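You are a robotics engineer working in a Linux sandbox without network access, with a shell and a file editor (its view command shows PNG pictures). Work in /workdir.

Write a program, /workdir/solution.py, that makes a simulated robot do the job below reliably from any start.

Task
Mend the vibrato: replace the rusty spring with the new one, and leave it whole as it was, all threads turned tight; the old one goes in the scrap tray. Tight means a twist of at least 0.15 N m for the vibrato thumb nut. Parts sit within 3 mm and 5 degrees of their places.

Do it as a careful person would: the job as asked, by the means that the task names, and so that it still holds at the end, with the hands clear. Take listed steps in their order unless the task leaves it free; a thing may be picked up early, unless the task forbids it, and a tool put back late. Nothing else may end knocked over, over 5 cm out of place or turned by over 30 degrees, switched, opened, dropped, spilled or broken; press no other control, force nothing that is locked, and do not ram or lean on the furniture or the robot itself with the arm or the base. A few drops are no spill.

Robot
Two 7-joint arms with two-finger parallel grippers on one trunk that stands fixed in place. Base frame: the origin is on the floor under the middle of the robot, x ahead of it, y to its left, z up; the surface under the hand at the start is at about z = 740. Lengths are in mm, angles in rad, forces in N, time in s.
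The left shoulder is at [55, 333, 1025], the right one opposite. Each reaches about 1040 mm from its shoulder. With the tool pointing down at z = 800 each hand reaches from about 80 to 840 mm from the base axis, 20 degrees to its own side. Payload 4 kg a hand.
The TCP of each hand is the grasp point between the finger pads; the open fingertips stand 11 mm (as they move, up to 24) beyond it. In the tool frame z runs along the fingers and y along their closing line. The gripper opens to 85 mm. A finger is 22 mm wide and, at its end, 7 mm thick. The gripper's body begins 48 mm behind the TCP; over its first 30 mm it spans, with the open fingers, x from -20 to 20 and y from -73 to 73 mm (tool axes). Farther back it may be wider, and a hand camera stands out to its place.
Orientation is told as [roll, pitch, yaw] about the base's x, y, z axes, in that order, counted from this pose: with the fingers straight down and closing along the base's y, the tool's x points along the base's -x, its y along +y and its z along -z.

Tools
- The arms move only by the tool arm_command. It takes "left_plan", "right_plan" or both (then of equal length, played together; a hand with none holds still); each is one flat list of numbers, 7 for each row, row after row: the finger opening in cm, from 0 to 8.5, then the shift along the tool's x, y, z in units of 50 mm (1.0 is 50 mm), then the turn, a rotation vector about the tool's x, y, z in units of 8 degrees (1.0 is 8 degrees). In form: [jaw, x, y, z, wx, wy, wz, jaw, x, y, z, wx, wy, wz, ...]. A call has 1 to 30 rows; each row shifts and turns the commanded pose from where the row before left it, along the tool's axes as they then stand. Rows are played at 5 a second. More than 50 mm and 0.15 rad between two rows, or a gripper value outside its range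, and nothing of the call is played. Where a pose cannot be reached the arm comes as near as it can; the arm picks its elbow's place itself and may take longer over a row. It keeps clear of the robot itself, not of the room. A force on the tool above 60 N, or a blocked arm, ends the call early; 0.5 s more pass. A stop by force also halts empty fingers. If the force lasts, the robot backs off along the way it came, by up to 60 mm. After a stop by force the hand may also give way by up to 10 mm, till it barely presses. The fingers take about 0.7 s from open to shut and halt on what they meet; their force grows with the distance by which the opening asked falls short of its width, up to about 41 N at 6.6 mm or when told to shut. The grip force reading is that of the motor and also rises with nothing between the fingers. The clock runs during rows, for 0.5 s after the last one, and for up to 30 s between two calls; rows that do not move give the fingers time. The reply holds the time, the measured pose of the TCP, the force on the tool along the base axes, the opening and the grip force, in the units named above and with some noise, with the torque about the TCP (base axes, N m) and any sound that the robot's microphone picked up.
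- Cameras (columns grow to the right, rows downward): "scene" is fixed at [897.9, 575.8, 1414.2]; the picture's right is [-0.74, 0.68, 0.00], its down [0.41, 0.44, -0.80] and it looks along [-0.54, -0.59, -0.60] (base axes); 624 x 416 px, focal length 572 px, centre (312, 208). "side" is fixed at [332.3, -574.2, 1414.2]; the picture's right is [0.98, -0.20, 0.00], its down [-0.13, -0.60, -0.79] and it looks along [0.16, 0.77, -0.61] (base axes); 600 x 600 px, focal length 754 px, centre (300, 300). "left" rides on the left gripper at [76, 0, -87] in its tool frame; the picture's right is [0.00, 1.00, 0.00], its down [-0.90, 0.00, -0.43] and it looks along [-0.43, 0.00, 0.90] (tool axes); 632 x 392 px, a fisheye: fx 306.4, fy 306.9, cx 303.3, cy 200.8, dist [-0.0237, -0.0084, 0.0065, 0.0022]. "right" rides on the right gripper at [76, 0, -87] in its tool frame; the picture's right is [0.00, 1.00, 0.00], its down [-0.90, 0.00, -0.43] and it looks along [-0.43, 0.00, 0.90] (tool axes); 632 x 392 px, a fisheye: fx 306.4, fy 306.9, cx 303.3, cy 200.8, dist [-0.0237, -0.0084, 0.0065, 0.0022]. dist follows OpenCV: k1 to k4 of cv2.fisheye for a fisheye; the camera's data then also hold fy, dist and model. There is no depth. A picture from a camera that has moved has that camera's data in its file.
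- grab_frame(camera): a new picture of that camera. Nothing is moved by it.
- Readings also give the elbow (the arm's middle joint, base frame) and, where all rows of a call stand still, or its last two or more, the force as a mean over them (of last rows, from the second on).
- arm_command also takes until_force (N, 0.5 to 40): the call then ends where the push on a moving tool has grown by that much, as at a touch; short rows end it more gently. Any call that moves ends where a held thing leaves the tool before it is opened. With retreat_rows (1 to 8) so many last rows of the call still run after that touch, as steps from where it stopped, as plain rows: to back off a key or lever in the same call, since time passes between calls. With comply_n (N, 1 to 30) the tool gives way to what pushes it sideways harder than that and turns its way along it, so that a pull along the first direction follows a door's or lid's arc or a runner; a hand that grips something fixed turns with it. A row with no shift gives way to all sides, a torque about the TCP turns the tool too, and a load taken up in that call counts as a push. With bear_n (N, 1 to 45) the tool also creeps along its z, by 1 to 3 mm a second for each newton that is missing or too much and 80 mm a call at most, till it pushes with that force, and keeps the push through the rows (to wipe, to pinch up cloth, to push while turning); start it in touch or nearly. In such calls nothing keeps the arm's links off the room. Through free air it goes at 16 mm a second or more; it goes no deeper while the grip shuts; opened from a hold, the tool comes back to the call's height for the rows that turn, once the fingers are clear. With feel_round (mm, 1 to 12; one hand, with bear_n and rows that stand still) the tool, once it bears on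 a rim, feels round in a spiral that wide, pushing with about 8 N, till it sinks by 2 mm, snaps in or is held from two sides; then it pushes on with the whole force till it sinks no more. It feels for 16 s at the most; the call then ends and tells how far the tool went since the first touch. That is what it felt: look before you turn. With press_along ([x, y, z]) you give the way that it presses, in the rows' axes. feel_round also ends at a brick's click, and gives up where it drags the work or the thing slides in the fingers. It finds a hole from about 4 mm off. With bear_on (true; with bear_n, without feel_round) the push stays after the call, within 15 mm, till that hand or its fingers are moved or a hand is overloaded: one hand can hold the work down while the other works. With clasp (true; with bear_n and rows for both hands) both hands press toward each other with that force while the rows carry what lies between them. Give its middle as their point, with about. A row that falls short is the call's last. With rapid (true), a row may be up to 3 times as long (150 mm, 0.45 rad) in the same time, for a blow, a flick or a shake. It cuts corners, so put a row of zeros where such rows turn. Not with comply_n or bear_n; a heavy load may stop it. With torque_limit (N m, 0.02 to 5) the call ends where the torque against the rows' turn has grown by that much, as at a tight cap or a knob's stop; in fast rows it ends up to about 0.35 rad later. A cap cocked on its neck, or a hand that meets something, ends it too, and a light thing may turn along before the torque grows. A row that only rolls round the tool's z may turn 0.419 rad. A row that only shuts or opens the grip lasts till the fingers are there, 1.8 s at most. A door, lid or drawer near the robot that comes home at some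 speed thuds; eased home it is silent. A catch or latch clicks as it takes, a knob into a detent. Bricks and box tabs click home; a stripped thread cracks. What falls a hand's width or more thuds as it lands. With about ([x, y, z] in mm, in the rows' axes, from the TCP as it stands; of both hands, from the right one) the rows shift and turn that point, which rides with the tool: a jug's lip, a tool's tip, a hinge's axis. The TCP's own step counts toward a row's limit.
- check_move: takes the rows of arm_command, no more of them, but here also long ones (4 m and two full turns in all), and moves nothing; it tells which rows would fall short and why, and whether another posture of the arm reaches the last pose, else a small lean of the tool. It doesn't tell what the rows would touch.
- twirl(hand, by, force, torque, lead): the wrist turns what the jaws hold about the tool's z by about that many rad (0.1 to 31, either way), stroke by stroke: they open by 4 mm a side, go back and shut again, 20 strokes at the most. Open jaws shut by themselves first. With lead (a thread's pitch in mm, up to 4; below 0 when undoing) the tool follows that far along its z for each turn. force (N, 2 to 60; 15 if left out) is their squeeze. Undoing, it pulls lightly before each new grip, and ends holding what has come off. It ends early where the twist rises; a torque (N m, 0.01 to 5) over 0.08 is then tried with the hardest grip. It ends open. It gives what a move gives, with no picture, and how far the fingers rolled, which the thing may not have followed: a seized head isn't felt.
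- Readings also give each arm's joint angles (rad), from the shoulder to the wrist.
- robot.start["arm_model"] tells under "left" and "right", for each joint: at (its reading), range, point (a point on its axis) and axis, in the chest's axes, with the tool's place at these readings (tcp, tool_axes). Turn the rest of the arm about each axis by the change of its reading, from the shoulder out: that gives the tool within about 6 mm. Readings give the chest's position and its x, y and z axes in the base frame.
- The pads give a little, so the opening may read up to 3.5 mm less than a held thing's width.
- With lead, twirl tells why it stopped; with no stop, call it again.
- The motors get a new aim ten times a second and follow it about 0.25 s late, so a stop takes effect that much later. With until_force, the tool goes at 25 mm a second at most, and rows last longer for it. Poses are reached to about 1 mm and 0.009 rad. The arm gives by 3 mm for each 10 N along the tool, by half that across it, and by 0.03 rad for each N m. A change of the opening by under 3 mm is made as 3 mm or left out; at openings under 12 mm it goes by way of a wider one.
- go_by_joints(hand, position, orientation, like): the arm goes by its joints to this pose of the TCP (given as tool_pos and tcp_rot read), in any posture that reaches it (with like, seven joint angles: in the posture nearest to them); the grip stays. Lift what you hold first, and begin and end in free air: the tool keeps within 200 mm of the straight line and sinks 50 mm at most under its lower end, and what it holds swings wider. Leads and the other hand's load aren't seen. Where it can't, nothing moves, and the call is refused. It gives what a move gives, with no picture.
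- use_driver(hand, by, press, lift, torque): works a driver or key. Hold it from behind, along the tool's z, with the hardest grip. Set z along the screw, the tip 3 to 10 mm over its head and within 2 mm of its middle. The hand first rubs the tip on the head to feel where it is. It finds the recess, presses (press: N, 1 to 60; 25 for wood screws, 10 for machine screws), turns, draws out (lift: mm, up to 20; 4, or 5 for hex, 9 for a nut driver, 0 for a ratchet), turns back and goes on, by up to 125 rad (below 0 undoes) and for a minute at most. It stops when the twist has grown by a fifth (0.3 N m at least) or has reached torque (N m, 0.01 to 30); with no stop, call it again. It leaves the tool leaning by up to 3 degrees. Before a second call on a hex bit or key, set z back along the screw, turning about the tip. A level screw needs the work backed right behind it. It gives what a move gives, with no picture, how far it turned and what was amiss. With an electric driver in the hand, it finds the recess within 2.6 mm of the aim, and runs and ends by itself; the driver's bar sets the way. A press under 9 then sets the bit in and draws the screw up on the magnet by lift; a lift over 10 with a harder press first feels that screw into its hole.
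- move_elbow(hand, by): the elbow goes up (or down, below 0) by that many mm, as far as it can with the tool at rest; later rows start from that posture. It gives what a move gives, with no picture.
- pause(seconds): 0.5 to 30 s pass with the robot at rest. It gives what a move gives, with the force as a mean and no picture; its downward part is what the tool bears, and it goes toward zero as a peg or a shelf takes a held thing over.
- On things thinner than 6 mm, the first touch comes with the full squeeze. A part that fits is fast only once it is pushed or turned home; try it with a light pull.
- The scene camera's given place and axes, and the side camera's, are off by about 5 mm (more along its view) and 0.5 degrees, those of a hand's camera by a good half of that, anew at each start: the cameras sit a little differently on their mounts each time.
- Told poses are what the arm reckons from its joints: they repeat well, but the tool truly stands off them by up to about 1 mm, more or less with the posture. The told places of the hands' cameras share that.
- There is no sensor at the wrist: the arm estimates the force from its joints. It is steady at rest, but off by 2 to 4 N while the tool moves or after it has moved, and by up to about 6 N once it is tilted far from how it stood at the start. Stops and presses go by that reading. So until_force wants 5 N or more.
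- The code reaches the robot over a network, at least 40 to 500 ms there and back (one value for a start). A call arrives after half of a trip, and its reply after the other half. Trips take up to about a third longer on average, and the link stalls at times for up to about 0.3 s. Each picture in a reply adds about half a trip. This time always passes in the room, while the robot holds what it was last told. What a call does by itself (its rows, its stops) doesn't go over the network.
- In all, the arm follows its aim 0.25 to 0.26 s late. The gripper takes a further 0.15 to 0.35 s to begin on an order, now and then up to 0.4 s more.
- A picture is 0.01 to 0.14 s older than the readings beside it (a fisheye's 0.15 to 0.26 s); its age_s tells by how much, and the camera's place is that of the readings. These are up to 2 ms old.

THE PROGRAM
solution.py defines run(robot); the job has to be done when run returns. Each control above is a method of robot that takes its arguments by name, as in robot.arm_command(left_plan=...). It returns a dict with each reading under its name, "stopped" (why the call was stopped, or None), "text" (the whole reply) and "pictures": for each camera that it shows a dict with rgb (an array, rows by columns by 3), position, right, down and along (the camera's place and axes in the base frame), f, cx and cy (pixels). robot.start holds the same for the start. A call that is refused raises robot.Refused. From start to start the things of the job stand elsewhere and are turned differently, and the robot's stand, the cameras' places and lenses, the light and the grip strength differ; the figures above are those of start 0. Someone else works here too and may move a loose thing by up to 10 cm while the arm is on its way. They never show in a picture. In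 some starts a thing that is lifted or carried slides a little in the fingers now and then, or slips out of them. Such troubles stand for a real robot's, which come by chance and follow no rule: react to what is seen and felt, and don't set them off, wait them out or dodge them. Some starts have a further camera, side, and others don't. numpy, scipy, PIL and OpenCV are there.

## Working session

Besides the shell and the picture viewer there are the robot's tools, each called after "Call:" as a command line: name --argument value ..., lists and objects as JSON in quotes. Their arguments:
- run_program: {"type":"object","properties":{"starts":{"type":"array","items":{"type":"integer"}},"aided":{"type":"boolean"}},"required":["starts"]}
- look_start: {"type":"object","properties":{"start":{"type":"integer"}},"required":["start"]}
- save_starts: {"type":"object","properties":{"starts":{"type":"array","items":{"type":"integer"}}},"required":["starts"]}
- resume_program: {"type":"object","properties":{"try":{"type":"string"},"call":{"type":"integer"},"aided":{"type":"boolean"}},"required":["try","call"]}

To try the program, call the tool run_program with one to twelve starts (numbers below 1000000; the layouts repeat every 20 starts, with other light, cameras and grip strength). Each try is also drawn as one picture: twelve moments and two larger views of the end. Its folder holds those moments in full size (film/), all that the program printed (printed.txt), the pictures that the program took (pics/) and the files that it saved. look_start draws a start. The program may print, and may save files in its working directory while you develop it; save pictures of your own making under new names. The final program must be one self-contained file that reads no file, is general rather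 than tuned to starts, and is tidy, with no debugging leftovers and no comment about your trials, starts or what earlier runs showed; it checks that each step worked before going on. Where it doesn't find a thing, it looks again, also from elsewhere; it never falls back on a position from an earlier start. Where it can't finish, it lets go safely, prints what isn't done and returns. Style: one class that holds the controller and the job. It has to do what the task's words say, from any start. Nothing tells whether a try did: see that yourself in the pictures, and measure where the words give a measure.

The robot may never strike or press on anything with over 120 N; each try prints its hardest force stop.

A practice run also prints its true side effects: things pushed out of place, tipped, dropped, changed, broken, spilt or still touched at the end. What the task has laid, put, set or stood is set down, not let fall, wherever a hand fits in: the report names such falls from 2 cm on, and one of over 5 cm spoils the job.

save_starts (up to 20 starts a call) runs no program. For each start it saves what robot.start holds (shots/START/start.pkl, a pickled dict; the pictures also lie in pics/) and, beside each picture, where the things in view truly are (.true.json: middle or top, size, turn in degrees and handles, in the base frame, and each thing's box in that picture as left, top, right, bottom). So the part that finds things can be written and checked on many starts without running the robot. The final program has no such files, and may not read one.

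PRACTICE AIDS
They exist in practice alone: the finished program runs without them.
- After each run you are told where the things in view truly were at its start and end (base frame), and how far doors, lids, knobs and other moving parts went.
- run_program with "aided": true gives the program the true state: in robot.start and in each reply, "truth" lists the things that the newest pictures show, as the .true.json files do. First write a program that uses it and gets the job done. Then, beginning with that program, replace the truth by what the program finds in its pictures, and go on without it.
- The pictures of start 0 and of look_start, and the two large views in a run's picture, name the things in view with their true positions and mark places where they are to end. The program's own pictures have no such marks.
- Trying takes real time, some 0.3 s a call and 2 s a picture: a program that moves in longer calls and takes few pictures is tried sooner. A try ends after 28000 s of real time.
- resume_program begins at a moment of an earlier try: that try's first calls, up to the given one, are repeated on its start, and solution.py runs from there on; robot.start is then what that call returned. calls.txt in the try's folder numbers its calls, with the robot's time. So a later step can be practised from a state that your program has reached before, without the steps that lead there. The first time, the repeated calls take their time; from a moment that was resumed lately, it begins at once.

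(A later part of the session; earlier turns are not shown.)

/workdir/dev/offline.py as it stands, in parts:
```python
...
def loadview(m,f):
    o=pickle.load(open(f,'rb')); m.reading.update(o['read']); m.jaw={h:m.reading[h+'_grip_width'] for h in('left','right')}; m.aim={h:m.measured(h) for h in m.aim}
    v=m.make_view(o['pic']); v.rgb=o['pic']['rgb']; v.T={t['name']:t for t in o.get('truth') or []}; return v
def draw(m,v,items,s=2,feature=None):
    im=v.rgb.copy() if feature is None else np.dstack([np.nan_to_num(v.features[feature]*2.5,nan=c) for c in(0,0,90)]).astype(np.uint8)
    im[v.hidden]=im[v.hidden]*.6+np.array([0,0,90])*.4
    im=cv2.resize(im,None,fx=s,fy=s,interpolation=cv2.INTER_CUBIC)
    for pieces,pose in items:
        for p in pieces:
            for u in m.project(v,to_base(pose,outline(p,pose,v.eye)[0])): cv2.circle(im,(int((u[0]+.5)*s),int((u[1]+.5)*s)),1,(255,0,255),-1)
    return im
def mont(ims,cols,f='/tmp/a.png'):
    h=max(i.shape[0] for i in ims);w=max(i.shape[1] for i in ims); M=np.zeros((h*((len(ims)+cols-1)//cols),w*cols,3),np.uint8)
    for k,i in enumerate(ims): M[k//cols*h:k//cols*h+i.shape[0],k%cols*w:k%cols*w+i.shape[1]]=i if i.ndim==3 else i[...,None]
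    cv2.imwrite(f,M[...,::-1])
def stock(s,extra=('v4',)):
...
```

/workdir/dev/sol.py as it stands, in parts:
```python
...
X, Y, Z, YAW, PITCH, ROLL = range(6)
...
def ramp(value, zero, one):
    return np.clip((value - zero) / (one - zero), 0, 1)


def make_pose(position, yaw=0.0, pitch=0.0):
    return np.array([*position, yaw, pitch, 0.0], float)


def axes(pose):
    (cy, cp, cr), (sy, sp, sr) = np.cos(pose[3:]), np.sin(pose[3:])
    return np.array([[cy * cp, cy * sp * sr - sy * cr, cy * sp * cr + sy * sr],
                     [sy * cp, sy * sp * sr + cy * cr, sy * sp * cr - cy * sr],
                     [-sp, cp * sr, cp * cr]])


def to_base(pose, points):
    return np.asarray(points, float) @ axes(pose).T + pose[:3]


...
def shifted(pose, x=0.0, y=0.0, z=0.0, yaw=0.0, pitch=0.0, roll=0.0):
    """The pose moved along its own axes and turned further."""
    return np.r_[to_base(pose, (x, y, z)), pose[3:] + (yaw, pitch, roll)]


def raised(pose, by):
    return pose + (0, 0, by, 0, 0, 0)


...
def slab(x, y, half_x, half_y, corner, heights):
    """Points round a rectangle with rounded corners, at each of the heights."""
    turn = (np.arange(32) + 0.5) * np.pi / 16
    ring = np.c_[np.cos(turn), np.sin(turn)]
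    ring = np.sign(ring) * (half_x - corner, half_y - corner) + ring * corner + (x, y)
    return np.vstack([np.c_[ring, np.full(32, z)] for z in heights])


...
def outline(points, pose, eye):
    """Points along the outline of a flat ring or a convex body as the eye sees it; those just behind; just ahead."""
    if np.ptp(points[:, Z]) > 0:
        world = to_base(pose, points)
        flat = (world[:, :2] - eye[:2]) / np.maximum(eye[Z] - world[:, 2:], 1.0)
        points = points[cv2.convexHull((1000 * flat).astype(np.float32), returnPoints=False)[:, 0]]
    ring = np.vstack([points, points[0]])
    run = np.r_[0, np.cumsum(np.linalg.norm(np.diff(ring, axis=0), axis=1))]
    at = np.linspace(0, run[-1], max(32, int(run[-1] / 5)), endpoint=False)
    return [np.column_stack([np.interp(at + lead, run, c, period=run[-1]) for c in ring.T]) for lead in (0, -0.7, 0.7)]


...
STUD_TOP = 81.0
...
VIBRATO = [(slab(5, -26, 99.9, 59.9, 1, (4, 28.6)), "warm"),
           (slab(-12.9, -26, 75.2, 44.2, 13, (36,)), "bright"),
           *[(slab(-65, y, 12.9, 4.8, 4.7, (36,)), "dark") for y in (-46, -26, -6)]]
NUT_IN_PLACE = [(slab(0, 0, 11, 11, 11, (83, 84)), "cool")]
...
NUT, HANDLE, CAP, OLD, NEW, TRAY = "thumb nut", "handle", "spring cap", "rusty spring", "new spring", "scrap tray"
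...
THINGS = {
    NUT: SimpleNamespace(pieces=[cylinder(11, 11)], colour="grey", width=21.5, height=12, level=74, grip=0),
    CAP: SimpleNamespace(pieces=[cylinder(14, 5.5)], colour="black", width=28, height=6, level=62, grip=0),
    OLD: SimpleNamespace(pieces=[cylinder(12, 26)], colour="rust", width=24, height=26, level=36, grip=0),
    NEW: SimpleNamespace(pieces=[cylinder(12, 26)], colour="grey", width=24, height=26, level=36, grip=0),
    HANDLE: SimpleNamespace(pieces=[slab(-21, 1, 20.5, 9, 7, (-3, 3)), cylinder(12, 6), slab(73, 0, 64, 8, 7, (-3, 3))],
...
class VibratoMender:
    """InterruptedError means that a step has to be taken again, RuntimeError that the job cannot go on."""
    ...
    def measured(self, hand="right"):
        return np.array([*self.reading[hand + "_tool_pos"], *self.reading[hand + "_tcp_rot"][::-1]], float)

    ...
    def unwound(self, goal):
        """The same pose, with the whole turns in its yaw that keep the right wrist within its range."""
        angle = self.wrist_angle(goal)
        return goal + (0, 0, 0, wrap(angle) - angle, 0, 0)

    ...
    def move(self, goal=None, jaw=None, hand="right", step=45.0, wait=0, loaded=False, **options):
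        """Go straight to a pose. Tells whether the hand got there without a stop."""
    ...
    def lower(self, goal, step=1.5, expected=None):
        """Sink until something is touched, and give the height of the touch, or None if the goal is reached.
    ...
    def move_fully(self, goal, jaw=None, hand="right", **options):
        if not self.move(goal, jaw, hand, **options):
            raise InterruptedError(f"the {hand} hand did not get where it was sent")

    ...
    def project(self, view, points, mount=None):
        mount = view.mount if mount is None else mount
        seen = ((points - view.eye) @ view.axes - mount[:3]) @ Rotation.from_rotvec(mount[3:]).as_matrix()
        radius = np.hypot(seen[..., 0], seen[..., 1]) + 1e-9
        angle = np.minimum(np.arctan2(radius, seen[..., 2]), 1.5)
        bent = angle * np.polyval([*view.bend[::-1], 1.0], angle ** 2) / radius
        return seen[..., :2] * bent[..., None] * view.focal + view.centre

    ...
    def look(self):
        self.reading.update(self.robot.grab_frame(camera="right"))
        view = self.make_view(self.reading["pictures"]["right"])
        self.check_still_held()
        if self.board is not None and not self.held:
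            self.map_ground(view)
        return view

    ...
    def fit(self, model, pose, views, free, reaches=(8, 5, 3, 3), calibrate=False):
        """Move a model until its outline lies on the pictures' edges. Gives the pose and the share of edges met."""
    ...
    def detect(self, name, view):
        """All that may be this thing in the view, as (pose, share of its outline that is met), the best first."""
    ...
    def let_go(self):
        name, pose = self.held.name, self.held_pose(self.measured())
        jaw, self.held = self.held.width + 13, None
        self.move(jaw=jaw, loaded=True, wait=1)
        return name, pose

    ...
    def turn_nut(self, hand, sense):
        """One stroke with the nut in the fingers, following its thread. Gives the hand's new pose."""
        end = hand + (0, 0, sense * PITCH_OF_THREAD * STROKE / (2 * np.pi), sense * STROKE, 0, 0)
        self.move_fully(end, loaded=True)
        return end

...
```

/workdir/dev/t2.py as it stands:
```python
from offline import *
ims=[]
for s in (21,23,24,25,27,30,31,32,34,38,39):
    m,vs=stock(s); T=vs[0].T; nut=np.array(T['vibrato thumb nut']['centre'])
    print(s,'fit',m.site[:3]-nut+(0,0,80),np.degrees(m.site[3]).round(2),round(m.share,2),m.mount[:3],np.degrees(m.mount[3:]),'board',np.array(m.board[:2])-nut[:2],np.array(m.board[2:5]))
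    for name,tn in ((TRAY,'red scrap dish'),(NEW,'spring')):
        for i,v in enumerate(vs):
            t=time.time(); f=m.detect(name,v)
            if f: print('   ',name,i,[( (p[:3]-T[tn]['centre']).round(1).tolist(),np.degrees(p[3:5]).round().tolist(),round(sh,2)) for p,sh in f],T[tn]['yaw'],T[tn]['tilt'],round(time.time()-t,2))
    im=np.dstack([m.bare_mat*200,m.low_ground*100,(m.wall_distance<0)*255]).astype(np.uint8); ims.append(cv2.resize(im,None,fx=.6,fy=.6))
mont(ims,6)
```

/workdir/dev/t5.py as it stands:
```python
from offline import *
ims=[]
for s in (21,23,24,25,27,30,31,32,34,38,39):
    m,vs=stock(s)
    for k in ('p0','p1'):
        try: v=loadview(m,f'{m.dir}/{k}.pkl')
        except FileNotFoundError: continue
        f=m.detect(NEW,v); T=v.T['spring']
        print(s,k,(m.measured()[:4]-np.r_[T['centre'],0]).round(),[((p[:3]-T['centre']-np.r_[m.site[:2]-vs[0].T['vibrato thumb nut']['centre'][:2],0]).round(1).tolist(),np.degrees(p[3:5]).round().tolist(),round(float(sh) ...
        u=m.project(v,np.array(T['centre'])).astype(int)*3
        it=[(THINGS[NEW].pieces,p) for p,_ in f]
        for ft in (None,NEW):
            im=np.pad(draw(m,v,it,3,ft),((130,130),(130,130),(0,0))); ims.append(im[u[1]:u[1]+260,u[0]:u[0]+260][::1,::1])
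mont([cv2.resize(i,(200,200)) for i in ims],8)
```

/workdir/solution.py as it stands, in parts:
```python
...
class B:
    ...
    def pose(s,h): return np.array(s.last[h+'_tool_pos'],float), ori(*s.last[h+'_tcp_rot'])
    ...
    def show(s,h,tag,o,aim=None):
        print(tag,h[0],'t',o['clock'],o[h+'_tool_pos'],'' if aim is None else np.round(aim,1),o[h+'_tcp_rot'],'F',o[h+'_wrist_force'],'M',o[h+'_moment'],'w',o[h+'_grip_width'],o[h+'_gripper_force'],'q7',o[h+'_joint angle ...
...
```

```bash
cd /workdir; sed -n 8,28p dev/e4.py | cut -c1-260; sed -n 20,40p dev/e5.py | cut -c1-260; sed -n 1,200p runs/005_start0/printed.txt | grep -v "^grip" | sed -n 12,62p | cut -c1-175
```

```text
    b.go(h,P(20,0,960),ori(),still=1); b.snap(h,'v0')
    for i in range(3):
        b.go(h,P(*(Rz(-(i+1)*np.pi/2)@[20,0,0])[:2],960),spin=-np.pi/2,still=1); b.snap(h,f'v{i+1}')
    R=Rot.from_euler('x',D(-65)).as_matrix()@ori(0,0,D(90))
    tcp=P(0,137,821)-R[:,0]*11-R[:,2]*10
    b.go('left',tcp+[0,50,60],R); b.go('left',tcp+[0,30,-10]); b.go('left',tcp+[0,0,-10],still=1); b.snap('left','l0')
    b.go('left',tcp+[0,0,5],step=1.5,until_force=5); b.z('left',b.cmd['left'][0][2]-.5,still=2); b.snap('left','l1'); b.snap('side','s0')
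    b.go(h,P(0,0,890),jaw=36); b.z(h,852.5,still=1); b.snap(h,'n0')
    z=852.5
    for i in range(12):
        b.grip(h,17)
        a=D(270); z+=a/2/np.pi
        b.go(h,P(0,0,z),spin=a)
        b.z(h,z+2.5,still=2)
        up=b.pose(h)[0][2]-z
        if i>5: b.snap(h,f'n{i}'); b.tell('vibrato thumb nut','vibrato handle')
        if i>5 and T['vibrato thumb nut']['foot_top_z'][0]>834.5: break
        b.z(h,z); b.grip(h,32); b.go(h,spin=-a)
    b.z(h,890,still=1); b.snap(h,'m0'); b.snap('left','l2'); b.tell('vibrato thumb nut','vibrato handle')
    b.go(h,P(125,-40,890)); b.z(h,790); b.z(h,770,step=2,until_force=5); b.grip(h,40); b.z(h,890,still=1); b.snap(h,'m1');b.tell('vibrato thumb nut')
    b.go(h,P(0,35,890),spin=-D(270),jaw=28,still=1); b.snap(h,'h0')
    b.go(h,[c[0],c[1],880],jaw=36); b.z(h,754.5+ext(22),still=1); b.grip(h,15); b.snap(h,'t2')
    b.z(h,880,still=1); b.snap(h,'t3'); b.go(h,P(0,0,880),spin=D(270)); b.z(h,866,still=1); b.snap(h,'t4'); b.tell('vibrato thumb nut')
    b.z(h,850,step=1,until_force=5); b.snap(h,'t5'); b.tell('vibrato thumb nut')
    z=b.cmd[h][0][2]-1.0
    for i in range(3):
        a=D(270); z-=a/2/np.pi
        b.go(h,P(0,0,z),spin=-a); b.snap(h,f'u{i}'); b.tell('vibrato thumb nut')
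        b.z(h,z+3,still=2); b.z(h,z+.5)
        b.grip(h,32); b.go(h,spin=a); b.grip(h,16)
    o=b.note(robot.twirl(hand=h,by=31,force=20,lead=1.0,torque=0.25)); b.show(h,'twirl',o); print(o['text'][-400:])
    b.snap(h,'w0'); b.tell('vibrato thumb nut','vibrato handle','spring vibrato')
go r t 29.2 [419.8, 155.9, 852.4] [420.  155.  852.5] [0.0, 0.002, 1.571] F [-0.2, 0.1, 0.4] M [-0.14, -0.02, 0.09] w 35.7 0.1 q7 -2.21  []
go r t 36.0 [421.1, 154.6, 852.7] [420.  155.  853.2] [-0.002, -0.005, 0.0] F [0.4, 0.1, -3.1] M [-0.4, -0.07, 0.08] w 22.0 22.9 q7 1.682  []
go r t 37.3 [419.5, 155.8, 854.2] [420.  155.  855.8] [-0.006, -0.002, 0.0] F [1.6, 0.2, -6.8] M [-0.42, 0.1, 0.06] w 22.0 23.5 q7 1.684  []
go r t 38.2 [419.2, 156.1, 853.4] [420.  155.  853.2] [-0.004, -0.004, 0.0] F [-0.6, -0.1, -4.3] M [-0.35, 0.02, 0.08] w 22.0 23.8 q7 1.681  []
go r t 44.1 [419.8, 155.5, 853.8] [420.  155.  853.2] [-0.004, 0.0, 1.569] F [-0.1, 0.6, -0.1] M [-0.14, 0.01, 0.12] w 31.9 0.1 q7 -2.002  []
go r t 50.1 [419.7, 155.1, 854.4] [420. 155. 854.] [0.0, 0.003, 0.009] F [-3.5, -1.5, -3.3] M [-0.19, 0.05, -0.01] w 22.0 23.6 q7 1.674  []
go r t 51.4 [420.2, 154.9, 854.8] [420.  155.  856.5] [0.002, 0.002, 0.002] F [0.5, 0.1, -7.7] M [-0.16, -0.02, -0.06] w 22.0 23.3 q7 1.667  []
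go r t 52.3 [418.6, 155.3, 854.4] [420. 155. 854.] [0.003, 0.002, 0.003] F [-2.6, -0.7, -4.8] M [-0.13, -0.1, 0.0] w 22.0 23.2 q7 1.665  []
go r t 58.7 [420.1, 155.8, 855.9] [420. 155. 854.] [-0.003, -0.004, 1.566] F [-0.1, 0.4, -0.5] M [-0.19, 0.02, 0.1] w 31.9 0.0 q7 -1.988  []
go r t 64.9 [419.1, 155.7, 856.0] [420.  155.  854.8] [0.0, -0.003, 0.009] F [-2.3, -0.7, -3.3] M [-0.31, 0.13, 0.15] w 22.0 23.2 q7 1.714  []
go r t 66.2 [419.5, 155.4, 856.4] [420.  155.  857.2] [0.0, -0.003, 0.002] F [0.3, 0.9, -7.1] M [-0.17, 0.05, 0.18] w 22.0 23.1 q7 1.709  []
go r t 67.1 [419.0, 155.3, 856.0] [420.  155.  854.8] [0.0, -0.003, 0.002] F [-1.3, -0.5, -3.6] M [-0.27, 0.03, 0.22] w 22.0 22.9 q7 1.707  []
go r t 73.0 [420.0, 155.4, 856.8] [420.  155.  854.8] [-0.004, -0.004, 1.568] F [0.8, 1.0, 0.1] M [-0.29, 0.02, 0.07] w 31.9 0.1 q7 -1.998  []
go r t 79.3 [419.6, 155.1, 857.2] [420.  155.  855.5] [-0.002, 0.0, 0.009] F [-3.0, -0.8, -2.6] M [-0.38, 0.02, 0.06] w 21.7 22.0 q7 1.674  []
go r t 80.6 [420.2, 155.7, 857.8] [420. 155. 858.] [-0.004, -0.002, 0.002] F [-2.0, -1.3, -5.5] M [-0.22, -0.21, 0.05] w 21.7 22.5 q7 1.67  []
go r t 81.5 [419.4, 155.6, 856.8] [420.  155.  855.5] [-0.002, -0.002, 0.004] F [-2.5, -0.7, -4.2] M [-0.32, -0.11, 0.04] w 21.7 22.5 q7 1.669  []
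go r t 88.1 [419.9, 155.8, 857.3] [420.  155.  855.5] [-0.004, 0.003, 1.572] F [-0.4, 0.9, -0.3] M [-0.17, -0.05, 0.05] w 31.5 0.1 q7 -1.99  []
go r t 94.1 [419.4, 155.1, 858.1] [420.  155.  856.2] [-0.002, 0.002, 0.007] F [-2.6, -0.4, -0.6] M [-0.24, 0.05, 0.16] w 20.5 17.0 q7 1.721  []
go r t 95.4 [419.8, 155.2, 858.6] [420.  155.  858.8] [-0.002, 0.002, 0.002] F [-0.9, -1.9, -3.4] M [-0.19, 0.04, 0.21] w 20.5 17.0 q7 1.721  []
go r t 96.3 [419.2, 155.3, 858.1] [420.  155.  856.2] [-0.002, -0.002, 0.002] F [-1.4, -1.5, -1.8] M [-0.31, -0.02, 0.29] w 20.5 17.1 q7 1.716  []
go r t 102.4 [419.6, 155.8, 859.2] [420.  155.  856.2] [0.0, -0.002, 1.572] F [-0.9, 0.6, 0.1] M [-0.39, -0.12, 0.19] w 31.9 0.1 q7 -1.998  []
go r t 108.6 [419.9, 155.3, 859.6] [420. 155. 857.] [0.002, -0.003, 0.002] F [1.2, 1.6, -3.2] M [-0.28, 0.1, 0.19] w 20.5 19.4 q7 1.679  []
go r t 109.9 [420.3, 155.3, 859.9] [420.  155.  859.5] [0.0, -0.002, 0.002] F [1.8, 1.4, -7.5] M [-0.3, 0.23, 0.21] w 20.5 19.8 q7 1.682  []
go r t 110.8 [419.9, 155.4, 859.5] [420. 155. 857.] [0.0, -0.003, 0.002] F [0.4, -2.2, -3.2] M [-0.18, 0.08, 0.22] w 20.5 19.5 q7 1.679  []
go r t 117.0 [419.6, 155.8, 860.3] [420. 155. 857.] [-0.003, -0.004, 1.565] F [0.0, 1.3, 0.7] M [-0.29, 0.03, 0.14] w 31.5 0.0 q7 -1.957  []
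go r t 122.9 [420.0, 155.2, 860.3] [420.  155.  857.8] [-0.002, -0.002, 0.003] F [0.2, -0.4, -3.4] M [-0.01, 0.27, 0.06] w 20.5 19.8 q7 1.682  []
go r t 124.2 [420.0, 155.5, 860.8] [420.  155.  860.2] [-0.004, -0.002, -0.002] F [2.0, -0.8, -7.1] M [0.02, 0.25, 0.03] w 20.5 19.6 q7 1.681  []
    TRUTH vibrato thumb nut [419.0, 156.0, 839.0] -23.0 0 [833.0, 845.0]
    TRUTH vibrato handle [419.0, 204.0, 826.0] -90.0 1 [821.0, 830.0]
go r t 125.4 [418.9, 155.6, 860.4] [420.  155.  857.8] [-0.004, -0.003, 0.0] F [-0.9, -1.4, -2.6] M [-0.02, 0.15, 0.09] w 20.5 19.6 q7 1.677  []
go r t 131.3 [419.8, 156.1, 861.4] [420.  155.  857.8] [-0.003, -0.002, 1.572] F [0.1, 1.3, -1.1] M [-0.38, 0.11, 0.2] w 31.5 0.0 q7 -1.953  []
go r t 138.1 [419.4, 155.7, 861.6] [420.  155.  858.5] [-0.002, 0.0, 0.002] F [-2.3, -1.4, -3.0] M [-0.44, 0.25, 0.02] w 20.5 19.9 q7 1.682  []
go r t 139.4 [420.1, 155.6, 862.3] [420. 155. 861.] [-0.002, 0.0, 0.0] F [1.0, 0.8, -7.7] M [-0.39, 0.2, 0.05] w 20.5 19.6 q7 1.684  []
    TRUTH vibrato thumb nut [419.0, 156.0, 840.0] -113.0 1 [834.0, 846.0]
    TRUTH vibrato handle [419.0, 203.0, 826.0] -90.0 1 [822.0, 831.0]
go r t 140.6 [419.2, 155.3, 861.6] [420.  155.  858.5] [-0.002, 0.0, 0.0] F [-1.6, -1.0, -4.4] M [-0.32, 0.17, 0.07] w 20.5 19.4 q7 1.681  []
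go r t 146.5 [419.7, 156.3, 862.9] [420.  155.  858.5] [-0.005, -0.002, 1.567] F [-0.9, 0.5, -0.7] M [-0.15, -0.27, 0.24] w 31.5 0.1 q7 -1.974  []
go r t 153.1 [419.9, 155.4, 863.5] [420.  155.  859.2] [-0.002, -0.005, 0.005] F [-0.3, 0.2, -0.6] M [-0.17, -0.02, 0.03] w 20.5 19.6 q7 1.716  []
go r t 154.3 [419.9, 155.5, 866.1] [420.  155.  861.8] [-0.002, -0.005, 0.002] F [0.0, 0.2, -0.9] M [-0.13, 0.05, -0.1] w 20.5 19.5 q7 1.716  []
    TRUTH vibrato thumb nut [419.0, 156.0, 843.0] 157.0 0 [837.0, 849.0]
    TRUTH vibrato handle [419.0, 203.0, 826.0] -90.0 1 [821.0, 830.0]
go r t 155.7 [419.4, 156.1, 894.2] [420. 155. 890.] [-0.002, 0.0, 0.002] F [0.1, -0.3, -0.4] M [-0.07, 0.04, 0.12] w 20.5 19.2 q7 1.742  []
    TRUTH vibrato thumb nut [418.0, 157.0, 871.0] 157.0 1 [865.0, 877.0]
    TRUTH vibrato handle [419.0, 203.0, 826.0] -90.0 1 [821.0, 830.0]
go r t 157.6 [545.0, 115.7, 894.3] [545. 115. 890.] [-0.002, 0.003, 0.002] F [-0.6, 0.9, -0.6] M [-0.35, -0.1, 0.17] w 20.5 20.0 q7 2.07  []
go r t 158.9 [545.4, 116.4, 794.8] [545. 115. 790.] [-0.002, -0.002, 0.002] F [-0.3, 1.1, 0.0] M [-0.33, -0.02, 0.0] w 20.5 20.2 q7 1.998  []
go r t 161.4 [545.3, 115.6, 782.2] [545. 115. 770.] [-0.002, 0.0, 0.002] F [0.4, 0.8, 1.2] M [-0.1, 0.14, 0.13] w 20.5 19.8 q7 1.995 stopped in row 8 (right hand): the force o
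go r t 164.2 [544.2, 115.7, 890.1] [545. 115. 890.] [-0.002, 0.0, 0.002] F [-0.7, 1.3, 0.3] M [-0.28, -0.01, 0.03] w 39.5 0.1 q7 2.065  []
    TRUTH vibrato thumb nut [544.0, 116.0, 759.0] 157.0 0 [753.0, 765.0]
go r t 172.9 [419.7, 190.7, 890.1] [420. 190. 890.] [0.002, -0.001, 1.574] F [1.8, 0.2, -0.2] M [-0.02, 0.17, 0.05] w 27.7 0.2 q7 -2.58  []
go r t 174.3 [419.6, 190.3, 845.0] [420. 190. 846.] [0.002, 0.0, 1.574] F [-0.1, 0.3, 1.0] M [-0.07, -0.04, 0.12] w 27.7 0.2 q7 -2.597  []
```

```bash
cd /workdir; grep -n "twirl" dev/e[1-3].py | cut -c1-250; for r in 002 003 004 007 008; do echo == $r; grep -i "twirl" runs/${r}_start0/calls.txt | cut -c1-260; grep -i -A3 "^twirl" runs/${r}_start0/printed.txt | cut -c1-420 | head -14; done
```

```text
dev/e2.py:18:        o=b.note(robot.twirl(hand=h,by=-12,force=20,lead=-1.0)); b.show(h,'twirl',o); print(o['text']); print({k:v for k,v in o.items() if 'left' not in k and 'right' not in k and k not in('text','truth')})
== 002
== 003
17 93.3 s twirl
19 162.6 s twirl
21 235.3 s twirl
twirl right t 93.3 pos [419.8, 154.2, 855.6] aim None rot [0.009, -0.004, -0.567] F [0.6, 0.5, 0.0] M [-0.22, -0.05, 0.06] w 32.7 0.0 stop None []
clock: 93.3
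left_tool_pos: [400.1, 479.0, 1099.8]
left_tcp_rot: [0.0, -0.001, 0.0]
--
twirl right t 162.6 pos [419.6, 153.9, 857.4] aim None rot [0.023, -0.004, -1.133] F [-0.1, -0.5, 0.0] M [0.02, 0.11, 0.03] w 32.7 0.0 stop None []
clock: 162.6
left_tool_pos: [400.1, 479.0, 1099.8]
left_tcp_rot: [0.0, -0.001, 0.0]
--
twirl right t 235.3 pos [419.6, 154.1, 859.7] aim None rot [0.026, 0.012, -1.693] F [-0.3, 0.3, -0.8] M [-0.12, -0.18, 0.03] w 32.7 0.1 stop None []
clock: 235.3
left_tool_pos: [400.1, 479.0, 1099.8]
left_tcp_rot: [0.0, -0.001, 0.0]
== 004
== 007
220 415.2 s twirl
twirl r t 415.2 [418.9, 155.5, 851.9]  [-0.005, 0.004, 0.873] F [-0.5, -0.2, -0.2] M [-0.06, -0.08, 0.06] w 31.5 0.0 q7 -2.936  [('fingers rolled', 17.977), ('strokes', 6)]
ght_wrist_force: [-0.5, -0.2, -0.2]
right_mean force: [-0.46, -0.22, -0.17]
right_moment: [-0.06, -0.08, 0.06]
== 008
220 415.2 s twirl
222 464.9 s twirl
224 476.7 s twirl
226 488.2 s twirl
twirl r t 464.9 [419.0, 155.1, 851.9]  [0.005, 0.007, 1.754] F [0.2, 0.4, -0.5] M [-0.19, 0.05, 0.08] w 31.2 0.0 q7 -2.145 the twist at the wrist rose to the torque asked for [('fingers rolled', 6.056), ('strokes', 5)]
the twist at the wrist rose to the torque asked for
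clock: 464.9
left_tool_pos: [420.5, 306.1, 814.2]
--
twirl r t 476.7 [419.0, 155.2, 852.0]  [0.005, 0.009, 1.747] F [0.2, 1.0, -0.3] M [-0.11, -0.02, 0.02] w 31.9 0.0 q7 -2.154 the twist at the wrist rose to the torque asked for [('fingers rolled', 0.017), ('strokes', 2)]
the twist at the wrist rose to the torque asked for
clock: 476.7
left_tool_pos: [420.4, 306.1, 814.2]
--
twirl r t 488.2 [419.0, 155.3, 852.0]  [0.003, 0.009, 1.738] F [-0.7, 1.0, -0.5] M [-0.12, -0.12, 0.13] w 31.9 0.0 q7 -2.161 the twist at the wrist rose to the torque asked for [('fingers rolled', 0.017), ('strokes', 2)]
the twist at the wrist rose to the torque asked for
clock: 488.2
left_tool_pos: [420.4, 306.1, 814.2]
```

```bash
cd /workdir/dev; cat > ed.py <<'E'
class Ed:
    def __init__(s,f='/workdir/dev/sol.py'): s.f=f; s.s=open(f).read()
    def rep(s,a,b):
        assert s.s.count(a)==1,(s.s.count(a),a); s.s=s.s.replace(a,b)
    def method(s,name,text):
        """replace a whole method"""
        import re
        m=re.search(r'^(    @staticmethod\n)?    def '+name+r'\(.*?(?=^    (def |@|# ---)|^\S|\Z)',s.s,re.S|re.M); assert m,name
        tail='\n' if text else ''
        if s.s[m.end():].startswith('def '): tail='\n\n'
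        s.s=s.s[:m.start()]+text.lstrip('\n')+tail+s.s[m.end():]
    def save(s): open(s.f,'w').write(s.s); compile(s.s,s.f,'exec')
E
python - <<'E'
from ed import Ed
e=Ed()
e.rep('''        others = to_base(self.measured(other)''','''        bodies.append(to_base(self.measured(hand), slab(0, 0, 24, 40, 2, (44, 60))))
        others = to_base(self.measured(other)''')
e.rep('''ramp((green - (red + blue) / 2) / light, 0.018, 0.038) * ramp(redness, -0.005, -0.02)''','''ramp((green - (red + blue) / 2) / light, 0.012, 0.028) * ramp(redness, -0.01, -0.032)''')
e.rep('''        tall = cv2.morphologyEx(tall.astype(np.uint8), cv2.MORPH_OPEN, np.ones((49, 49), np.uint8))
''','''        core = cv2.distanceTransform(tall.astype(np.uint8), cv2.DIST_L2, 5) > 25
        tall = (tall & (cv2.distanceTransform((~core).astype(np.uint8), cv2.DIST_L2, 5) < 36)).astype(np.uint8)
''')
e.rep('''            pose, share = max(fits, key=lambda fit: fit[1] - 0.08 * abs(fit[0][PITCH]))
''','''            pose, share = max(fits, key=lambda fit: fit[1] + (self.coils_agree(fit[0], view) if name in (OLD, NEW)
                                                              else -0.08 * fit[0][PITCH]))
''')
e.rep('''    def fit_resting(self''','''    def coils_agree(self, pose, view):
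        """How much the stripes in the picture speak for a spring that lies so, rather than for one that stands."""
        if pose[PITCH] == 0:
            return 0.0
        span = np.arange(-9, 9.1, 0.5)
        patch = np.dstack([*np.meshgrid(span, span), np.full((len(span), len(span)), 9)])
        pixels = self.project(view, to_base(make_pose(pose[:3], pose[YAW]), patch)).astype(np.float32)
        across, along = np.square(np.gradient(cv2.remap(view.light, *cv2.split(pixels), cv2.INTER_LINEAR))).sum(axis=(1, 2))
        return (along - across) / (along + across + 1) - 0.4

    def fit_resting(self''')
e.rep('''        self.site, _ = self.fit(VIBRATO + NUT_IN_PLACE, self.site, views, (X, Y, YAW), (3, 3), calibrate=True)
        self.move(self.unwound(shifted(self.site, -110, 0, 190)), 85, wait=1)
        views.append(self.look())
''','''        self.move_fully(self.unwound(shifted(self.site, 0, 0, 190)), 85)
        self.move_fully(self.unwound(shifted(self.site, -90, 0, 190)), wait=1)
        views.append(self.look())
        self.site, _ = self.fit(VIBRATO + NUT_IN_PLACE, self.site, views, (X, Y, YAW), (5, 3, 3), calibrate=True)
''')
e.method('nut_is_free','''
    def nut_is_free(self, hand):
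        """Pull lightly: a nut that is still on its thread holds the hand back."""
        before = self.measured()[Z]
        for lift in (2.5, 6.0):
            self.move(raised(hand, lift), wait=2, loaded=True)
            if self.measured()[Z] - before < 0.85 * lift - 0.2:
                self.move(hand, loaded=True)
                return False
        return True
''')
e.rep('''        hand = raised(hand, min(self.thread_strokes * 0.75, 6))
''','''        hand = raised(hand, self.nut_rise)
''')
e.rep('''        self.move_fully(end, loaded=True)
        return end
''','''        self.nut_rise = np.clip(self.nut_rise + end[Z] - hand[Z], 0, STUD_TOP - THINGS[NUT].level)
        self.move_fully(end, loaded=True)
        return end
''')
e.rep('''            self.thread_strokes += 1
''','')
e.rep('''        self.thread_strokes = 0
''','''        self.nut_rise = 0.0             # how far the nut has been turned up its thread
''')
e.rep('''            hand = self.turn_nut(hand, -1)
            if not self.nut_is_free(hand):
                self.stack.append(NUT)
                return hand
''','''            self.stack.append(NUT)
            self.nut_rise = entry
            hand = self.turn_nut(hand, -1)
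            if not self.nut_is_free(hand):
                return hand
            self.stack.remove(NUT)
''')
e.rep('''        hand[:2] = self.site[:2]
        for _ in range(self.thread_strokes - 5):
''','''        hand[:2] = self.site[:2]
        for _ in range(2):
''')
e.rep('''        self.lower(raised(hand, 1.5), step=4)
        for _ in range(8):
            self.reading.update(self.robot.twirl(hand="right", by=12.0,''','''        self.lower(raised(hand, self.nut_rise + 0.5), step=4)
        for _ in range(8):
            self.reading.update(self.robot.twirl(hand="right", by=18.0,''')
e.method('keep_place_for_handle','')
e.rep('''        if self.held:
            return
        if name not in self.stack:
''','''        if self.held and name in self.stack:
            self.let_go()
        if self.held:
            return
        if name not in self.stack:
''')
e.rep('''        name, self.loose[name] = self.let_go()
        self.nut_axis = axes(self.loose[name])[:, 2] if name == NUT and abs(self.loose[name][PITCH]) > 1.2 else None
''','''        name, pose = self.let_go()
        self.loose[name] = pose
        self.nut_axis = axes(pose)[:, 2] if name == NUT and abs(pose[PITCH]) > 1.2 else None
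''')
e.save()
E
cat > harness.py <<'E'


# ======================= practice harness (logging only) =======================
import sys, pickle, time, traceback
np.set_printoptions(precision=2, suppress=True, linewidth=250)
_TN = {'vibrato thumb nut': 'nut', 'vibrato handle': 'handle', 'spring cap': 'cap', 'rusty spring': 'old', 'spring': 'new', 'red scrap dish': 'tray', 'spring vibrato': 'vib'}
_log = open('log.txt', 'w', buffering=1)
def L(*a): print(*a, file=_log)
def _P(p): return None if p is None else '[%s | %s]' % (' '.join('%.1f' % x for x in p[:3]), ' '.join('%.1f' % x for x in np.degrees(p[3:6])))
class _Spy:
    def __init__(s, r): s.r = r; s.start = r.start; s.Refused = r.Refused; s.n = 0; s.m = None; s.truth = {}
    def __getattr__(s, name):
        def call(**k):
            f = sys._getframe(1); chain = []
            while f and len(chain) < 3:
                n = f.f_code.co_name
                if n not in ('move', 'move_fully', 'call', 'wrapped', '<lambda>', 'insist', 'bring', 'run', '<module>'): chain.append(n)
                f = f.f_back
            try: o = getattr(s.r, name)(**k)
            except Exception as e: L('REFUSED', name, str(e)[:300]); raise
            s.n += 1
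            if name == 'check_move': L(s.n, 'check_move', o['text'][:300].replace('\n', ' / ')); return o
            h = 'left' if 'left_plan' in k or k.get('hand') == 'left' else 'right'
            if name == 'grab_frame':
                tr = [t for t in o.get('truth') or [] if t['name'] in _TN]
                s.truth.update({t['name']: t for t in tr})
                L(s.n, 't%.0f' % o['clock'], 'LOOK', '<'.join(chain), ' '.join('%s%s y%d t%d' % (_TN[t['name']], [int(x) for x in t['centre']], t['yaw'], t['tilt']) for t in tr))
                m = s.m; pic = dict(o['pictures']['right']); pic['rgb'] = cv2.imencode('.png', pic['rgb'])[1]
                st = {a: b for a, b in m.__dict__.items() if a not in ('robot', 'reading', 'wall_distance', 'bare_mat', 'low_ground')}
                st['held'] = None if m.held is None else dict(vars(m.held))
                st['maps'] = [np.packbits(m.bare_mat), np.packbits(m.low_ground)]
                pickle.dump(dict(pic=pic, truth=o.get('truth'), read={a: b for a, b in {**m.reading, **o}.items() if a not in ('pictures', 'truth', 'arm_model')}, state=st), open('k%03d.pkl' % s.n, 'wb'))
                return o
            L(s.n, 't%.0f' % o['clock'], '<'.join(chain), h[0], name[:3], _P(np.r_[o[h + '_tool_pos'], o[h + '_tcp_rot'][::-1]]), 'F', o[h + '_wrist_force'], 'w', o[h + '_grip_width'], 'q7', o[h + '_joint angles'][6],
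              'STOP ' + o['stopped'][:110] if o.get('stopped') else '', 'SHORT' if 'out of reach' in o['text'] else '', o.get('heard', ''), o.get('fingers rolled', ''))
            if name == 'go_by_joints': L('   joints', o[h + '_joint angles'])
            return o
        return call
def _watch(name, show):
    f = getattr(VibratoMender, name)
    def wrapped(self, *a, **k):
        try: r = f(self, *a, **k)
        except (InterruptedError, RuntimeError) as e:
            if not getattr(e, 'seen', 0): L('!!', type(e).__name__, name, e); e.seen = 1
            raise
        t = show(self, a, r)
        if t: L('   >', name, t)
        return r
    setattr(VibratoMender, name, wrapped)
def _fr(s, a, r):
    return None if sys._getframe(2).f_code.co_name in ('detect', '<listcomp>') else '%s %s -> %s %.2f' % (a[0], _P(a[2]), _P(r[0]), r[1])
_watch('detect', lambda s, a, r: a[0] + ' ' + ' '.join('%s %.2f' % (_P(p), q) for p, q in r))
_watch('fit_resting', _fr)
_watch('fit', lambda s, a, r: None if sys._getframe(2).f_code.co_name == 'fit_resting' else '%s %.2f mount %s' % (_P(r[0]), r[1], _P(s.mount)))
_watch('plan_grasp', lambda s, a, r: '%s cost %.1f jaw %.0f yaw %.2f pitch %.2f' % (_P(r.hand), r.cost, r.jaw, r.yaw, r.pitch))
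_watch('free_spot', lambda s, a, r: _P(r))
_watch('lower', lambda s, a, r: 'goal %s touch %s' % (_P(a[0]), r))
_watch('close_on', lambda s, a, r: '%s %s' % (r, s.held and s.held.offset))
_watch('insist', lambda s, a, r: 'DONE %s' % [getattr(x, '__name__', x) for x in a])
_watch('bring', lambda s, a, r: None)
for _n in ('tighten', 'prepare', 'find_vibrato'): _watch(_n, lambda s, a, r: None)


def run(robot):
    spy = _Spy(robot); spy.m = m = VibratoMender(spy)
    try: m.run()
    except Exception:
        L(traceback.format_exc()); print(traceback.format_exc()[-600:])
    L('END', m.reading['clock'], 'cpu', time.process_time())
E
cat > mk.sh <<'E'
#!/bin/bash
cat /workdir/dev/sol.py /workdir/dev/harness.py > /workdir/solution.py; python -m py_compile /workdir/solution.py
E
chmod +x mk.sh; ./mk.sh; python t5.py | cut -c1-150 | sed -n 3,8p;  python t2.py | grep -v "tray\|fit" | cut -c1-200 | sed 's/np.float32//g' | grep -v "^    new spring . \[(\[-\?[0-9]\.[0-9], -\?[0-9]\.[0-9], 0.0\], \[0.0, 0.0\], ([0-9.]*))\] "
```

```text
23 p0 [  0.   0. 147.   3.] [([-1.6, -1.2, 0.0], [-0.0, 90.0], 0.5)] 90 -86.0
23 p1 [-0.  0. 78.  3.] [([-1.2, 2.2, 0.0], [13.0, 90.0], 0.47)] 90 -86.0
24 p0 [ -1.  -0. 134.   2.] [([-0.3, 0.4, 0.0], [0.0, 0.0], 1.0)] 0 -172.0
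24 p1 [ 0. -0. 64.  2.] [([-0.1, 0.8, 0.0], [0.0, 0.0], 1.0)] 0 -172.0
25 p0 [  0.  -1. 148.  -3.] [([-0.2, -0.5, 0.0], [0.0, 0.0], 0.69)] 0 118.0
25 p1 [-0. -0. 77. -3.] [([-1.6, -0.4, 0.0], [0.0, 0.0], 0.75)] 0 118.0
    new spring 4 [([0.7, -1.1, 0.0], [4.0, 90.0], (0.51))] -86.0 90 0.21
    new spring 3 [([72.6, 307.4, -1.0], [120.0, 90.0], (0.42))] 118.0 0 0.16
    new spring 2 [([-377.0, 560.7, 0.0], [0.0, 0.0], (0.43))] 150.0 0 0.13
    new spring 3 [([67.5, 288.4, -1.0], [116.0, 90.0], (0.45))] 150.0 0 0.2
    new spring 0 [([65.8, -229.4, -14.0], [83.0, 90.0], (0.8))] -123.0 0 0.15
```

```bash
cd /workdir/dev; cat > t10.py <<'E'
from offline import *
ims=[]
m,vs=stock(23)
for k in ('v4','p0','p1','y0','y1','y2'):
    v=loadview(m,f'{m.dir}/{k}.pkl'); f=m.detect(NEW,v); T=v.T['spring']
    print(k,[((p[:3]-T['centre']).round(1).tolist(),np.degrees(p[3:5]).round().tolist(),round(float(sh),2)) for p,sh in f])
    u=m.project(v,np.array(T['centre'])).astype(int)*4
    for ft in (None,NEW):
        im=np.pad(draw(m,v,[(THINGS[NEW].pieces,p) for p,_ in f],4,ft),((170,170),(170,170),(0,0))); ims.append(im[u[1]:u[1]+340,u[0]:u[0]+340])
mont(ims,4)
E
python t10.py
```

```text
v4 [([0.7, -1.1, 0.0], [4.0, 90.0], 0.51)]
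p0 [([-1.3, 0.7, 0.0], [-0.0, 90.0], 0.5)]
p1 [([-0.9, 4.2, 0.0], [13.0, 90.0], 0.47)]
y0 [([-1.1, 1.9, 0.0], [10.0, 90.0], 0.44)]
y1 [([-1.3, 4.6, 0.0], [6.0, 90.0], 0.53)]
y2 []
```

View /tmp/a.png

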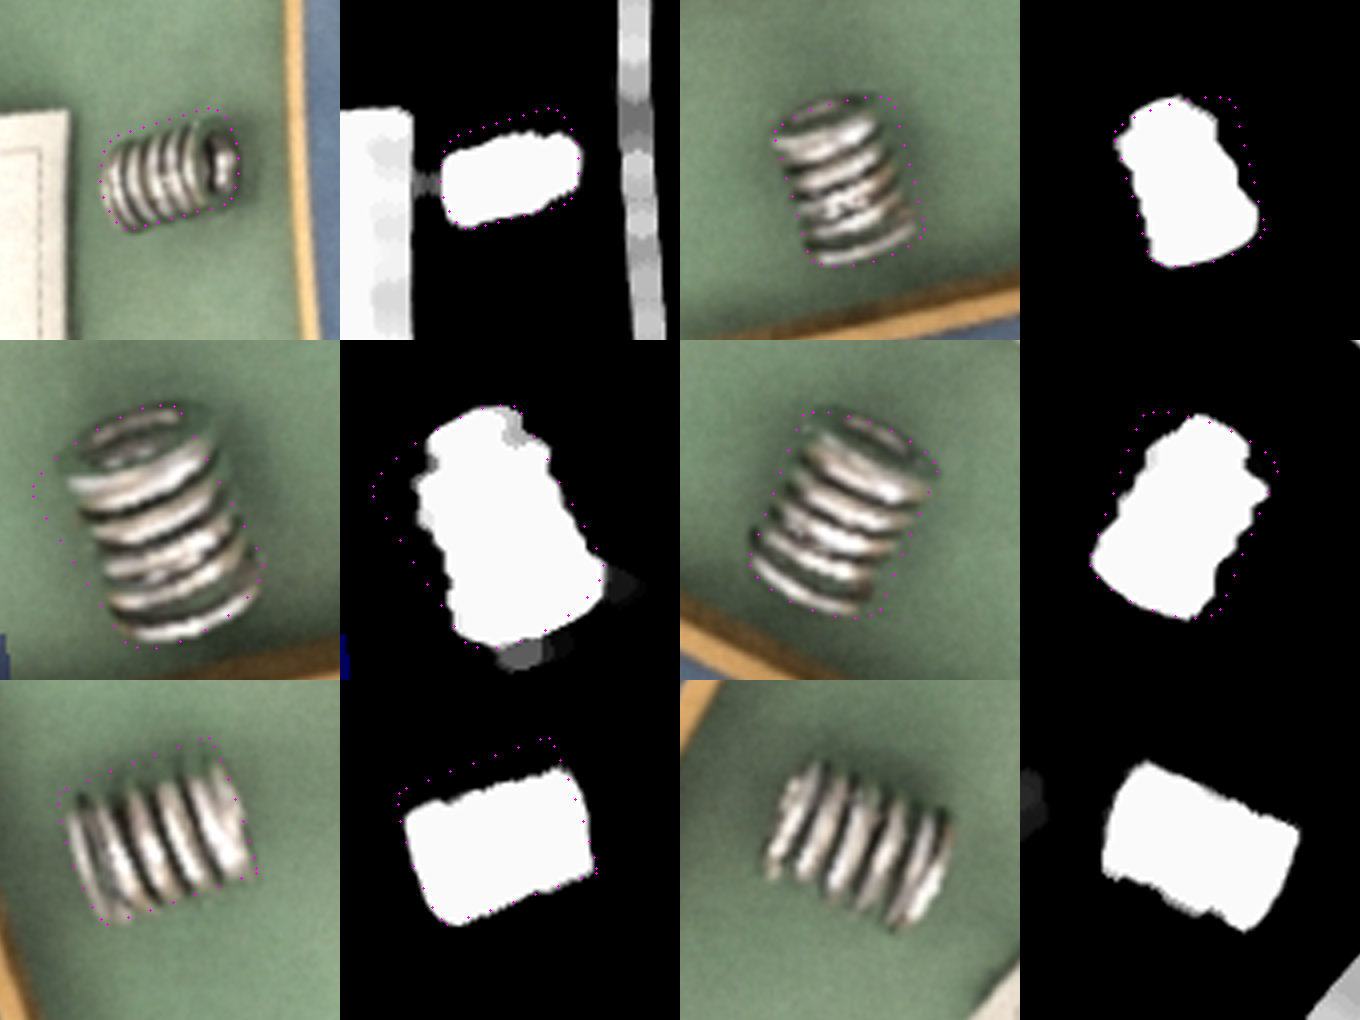

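```bash
cd /workdir/dev; python - <<'E'
from ed import Ed
e=Ed()
e.rep('''        leaning = [(to_base(make_pose((0, 0, 0), 0, pose[PITCH]), points), feature) for points, feature in model]
''','''        shown = 0.73 if name == NEW and abs(pose[PITCH]) > 1.2 else 1.0     # lying, its flanks mirror the ground
        leaning = [(to_base(make_pose((0, 0, 0), 0, pose[PITCH]), points * (shown, shown, 1)), feature)
                   for points, feature in model]
''')
e.save()
E
python t10.py; ./mk.sh
```

```text
v4 [([2.6, 0.7, 0.0], [4.0, 90.0], 0.81)]
p0 [([-2.0, 2.0, 0.0], [7.0, 90.0], 0.62)]
p1 [([-2.9, 1.2, 0.0], [12.0, 90.0], 0.53)]
y0 [([-2.6, 1.9, 0.0], [-3.0, 90.0], 0.62)]
y1 [([-1.5, 2.3, 0.0], [3.0, 90.0], 0.81)]
y2 [([0.0, 1.8, 0.0], [5.0, 90.0], 0.75)]
```

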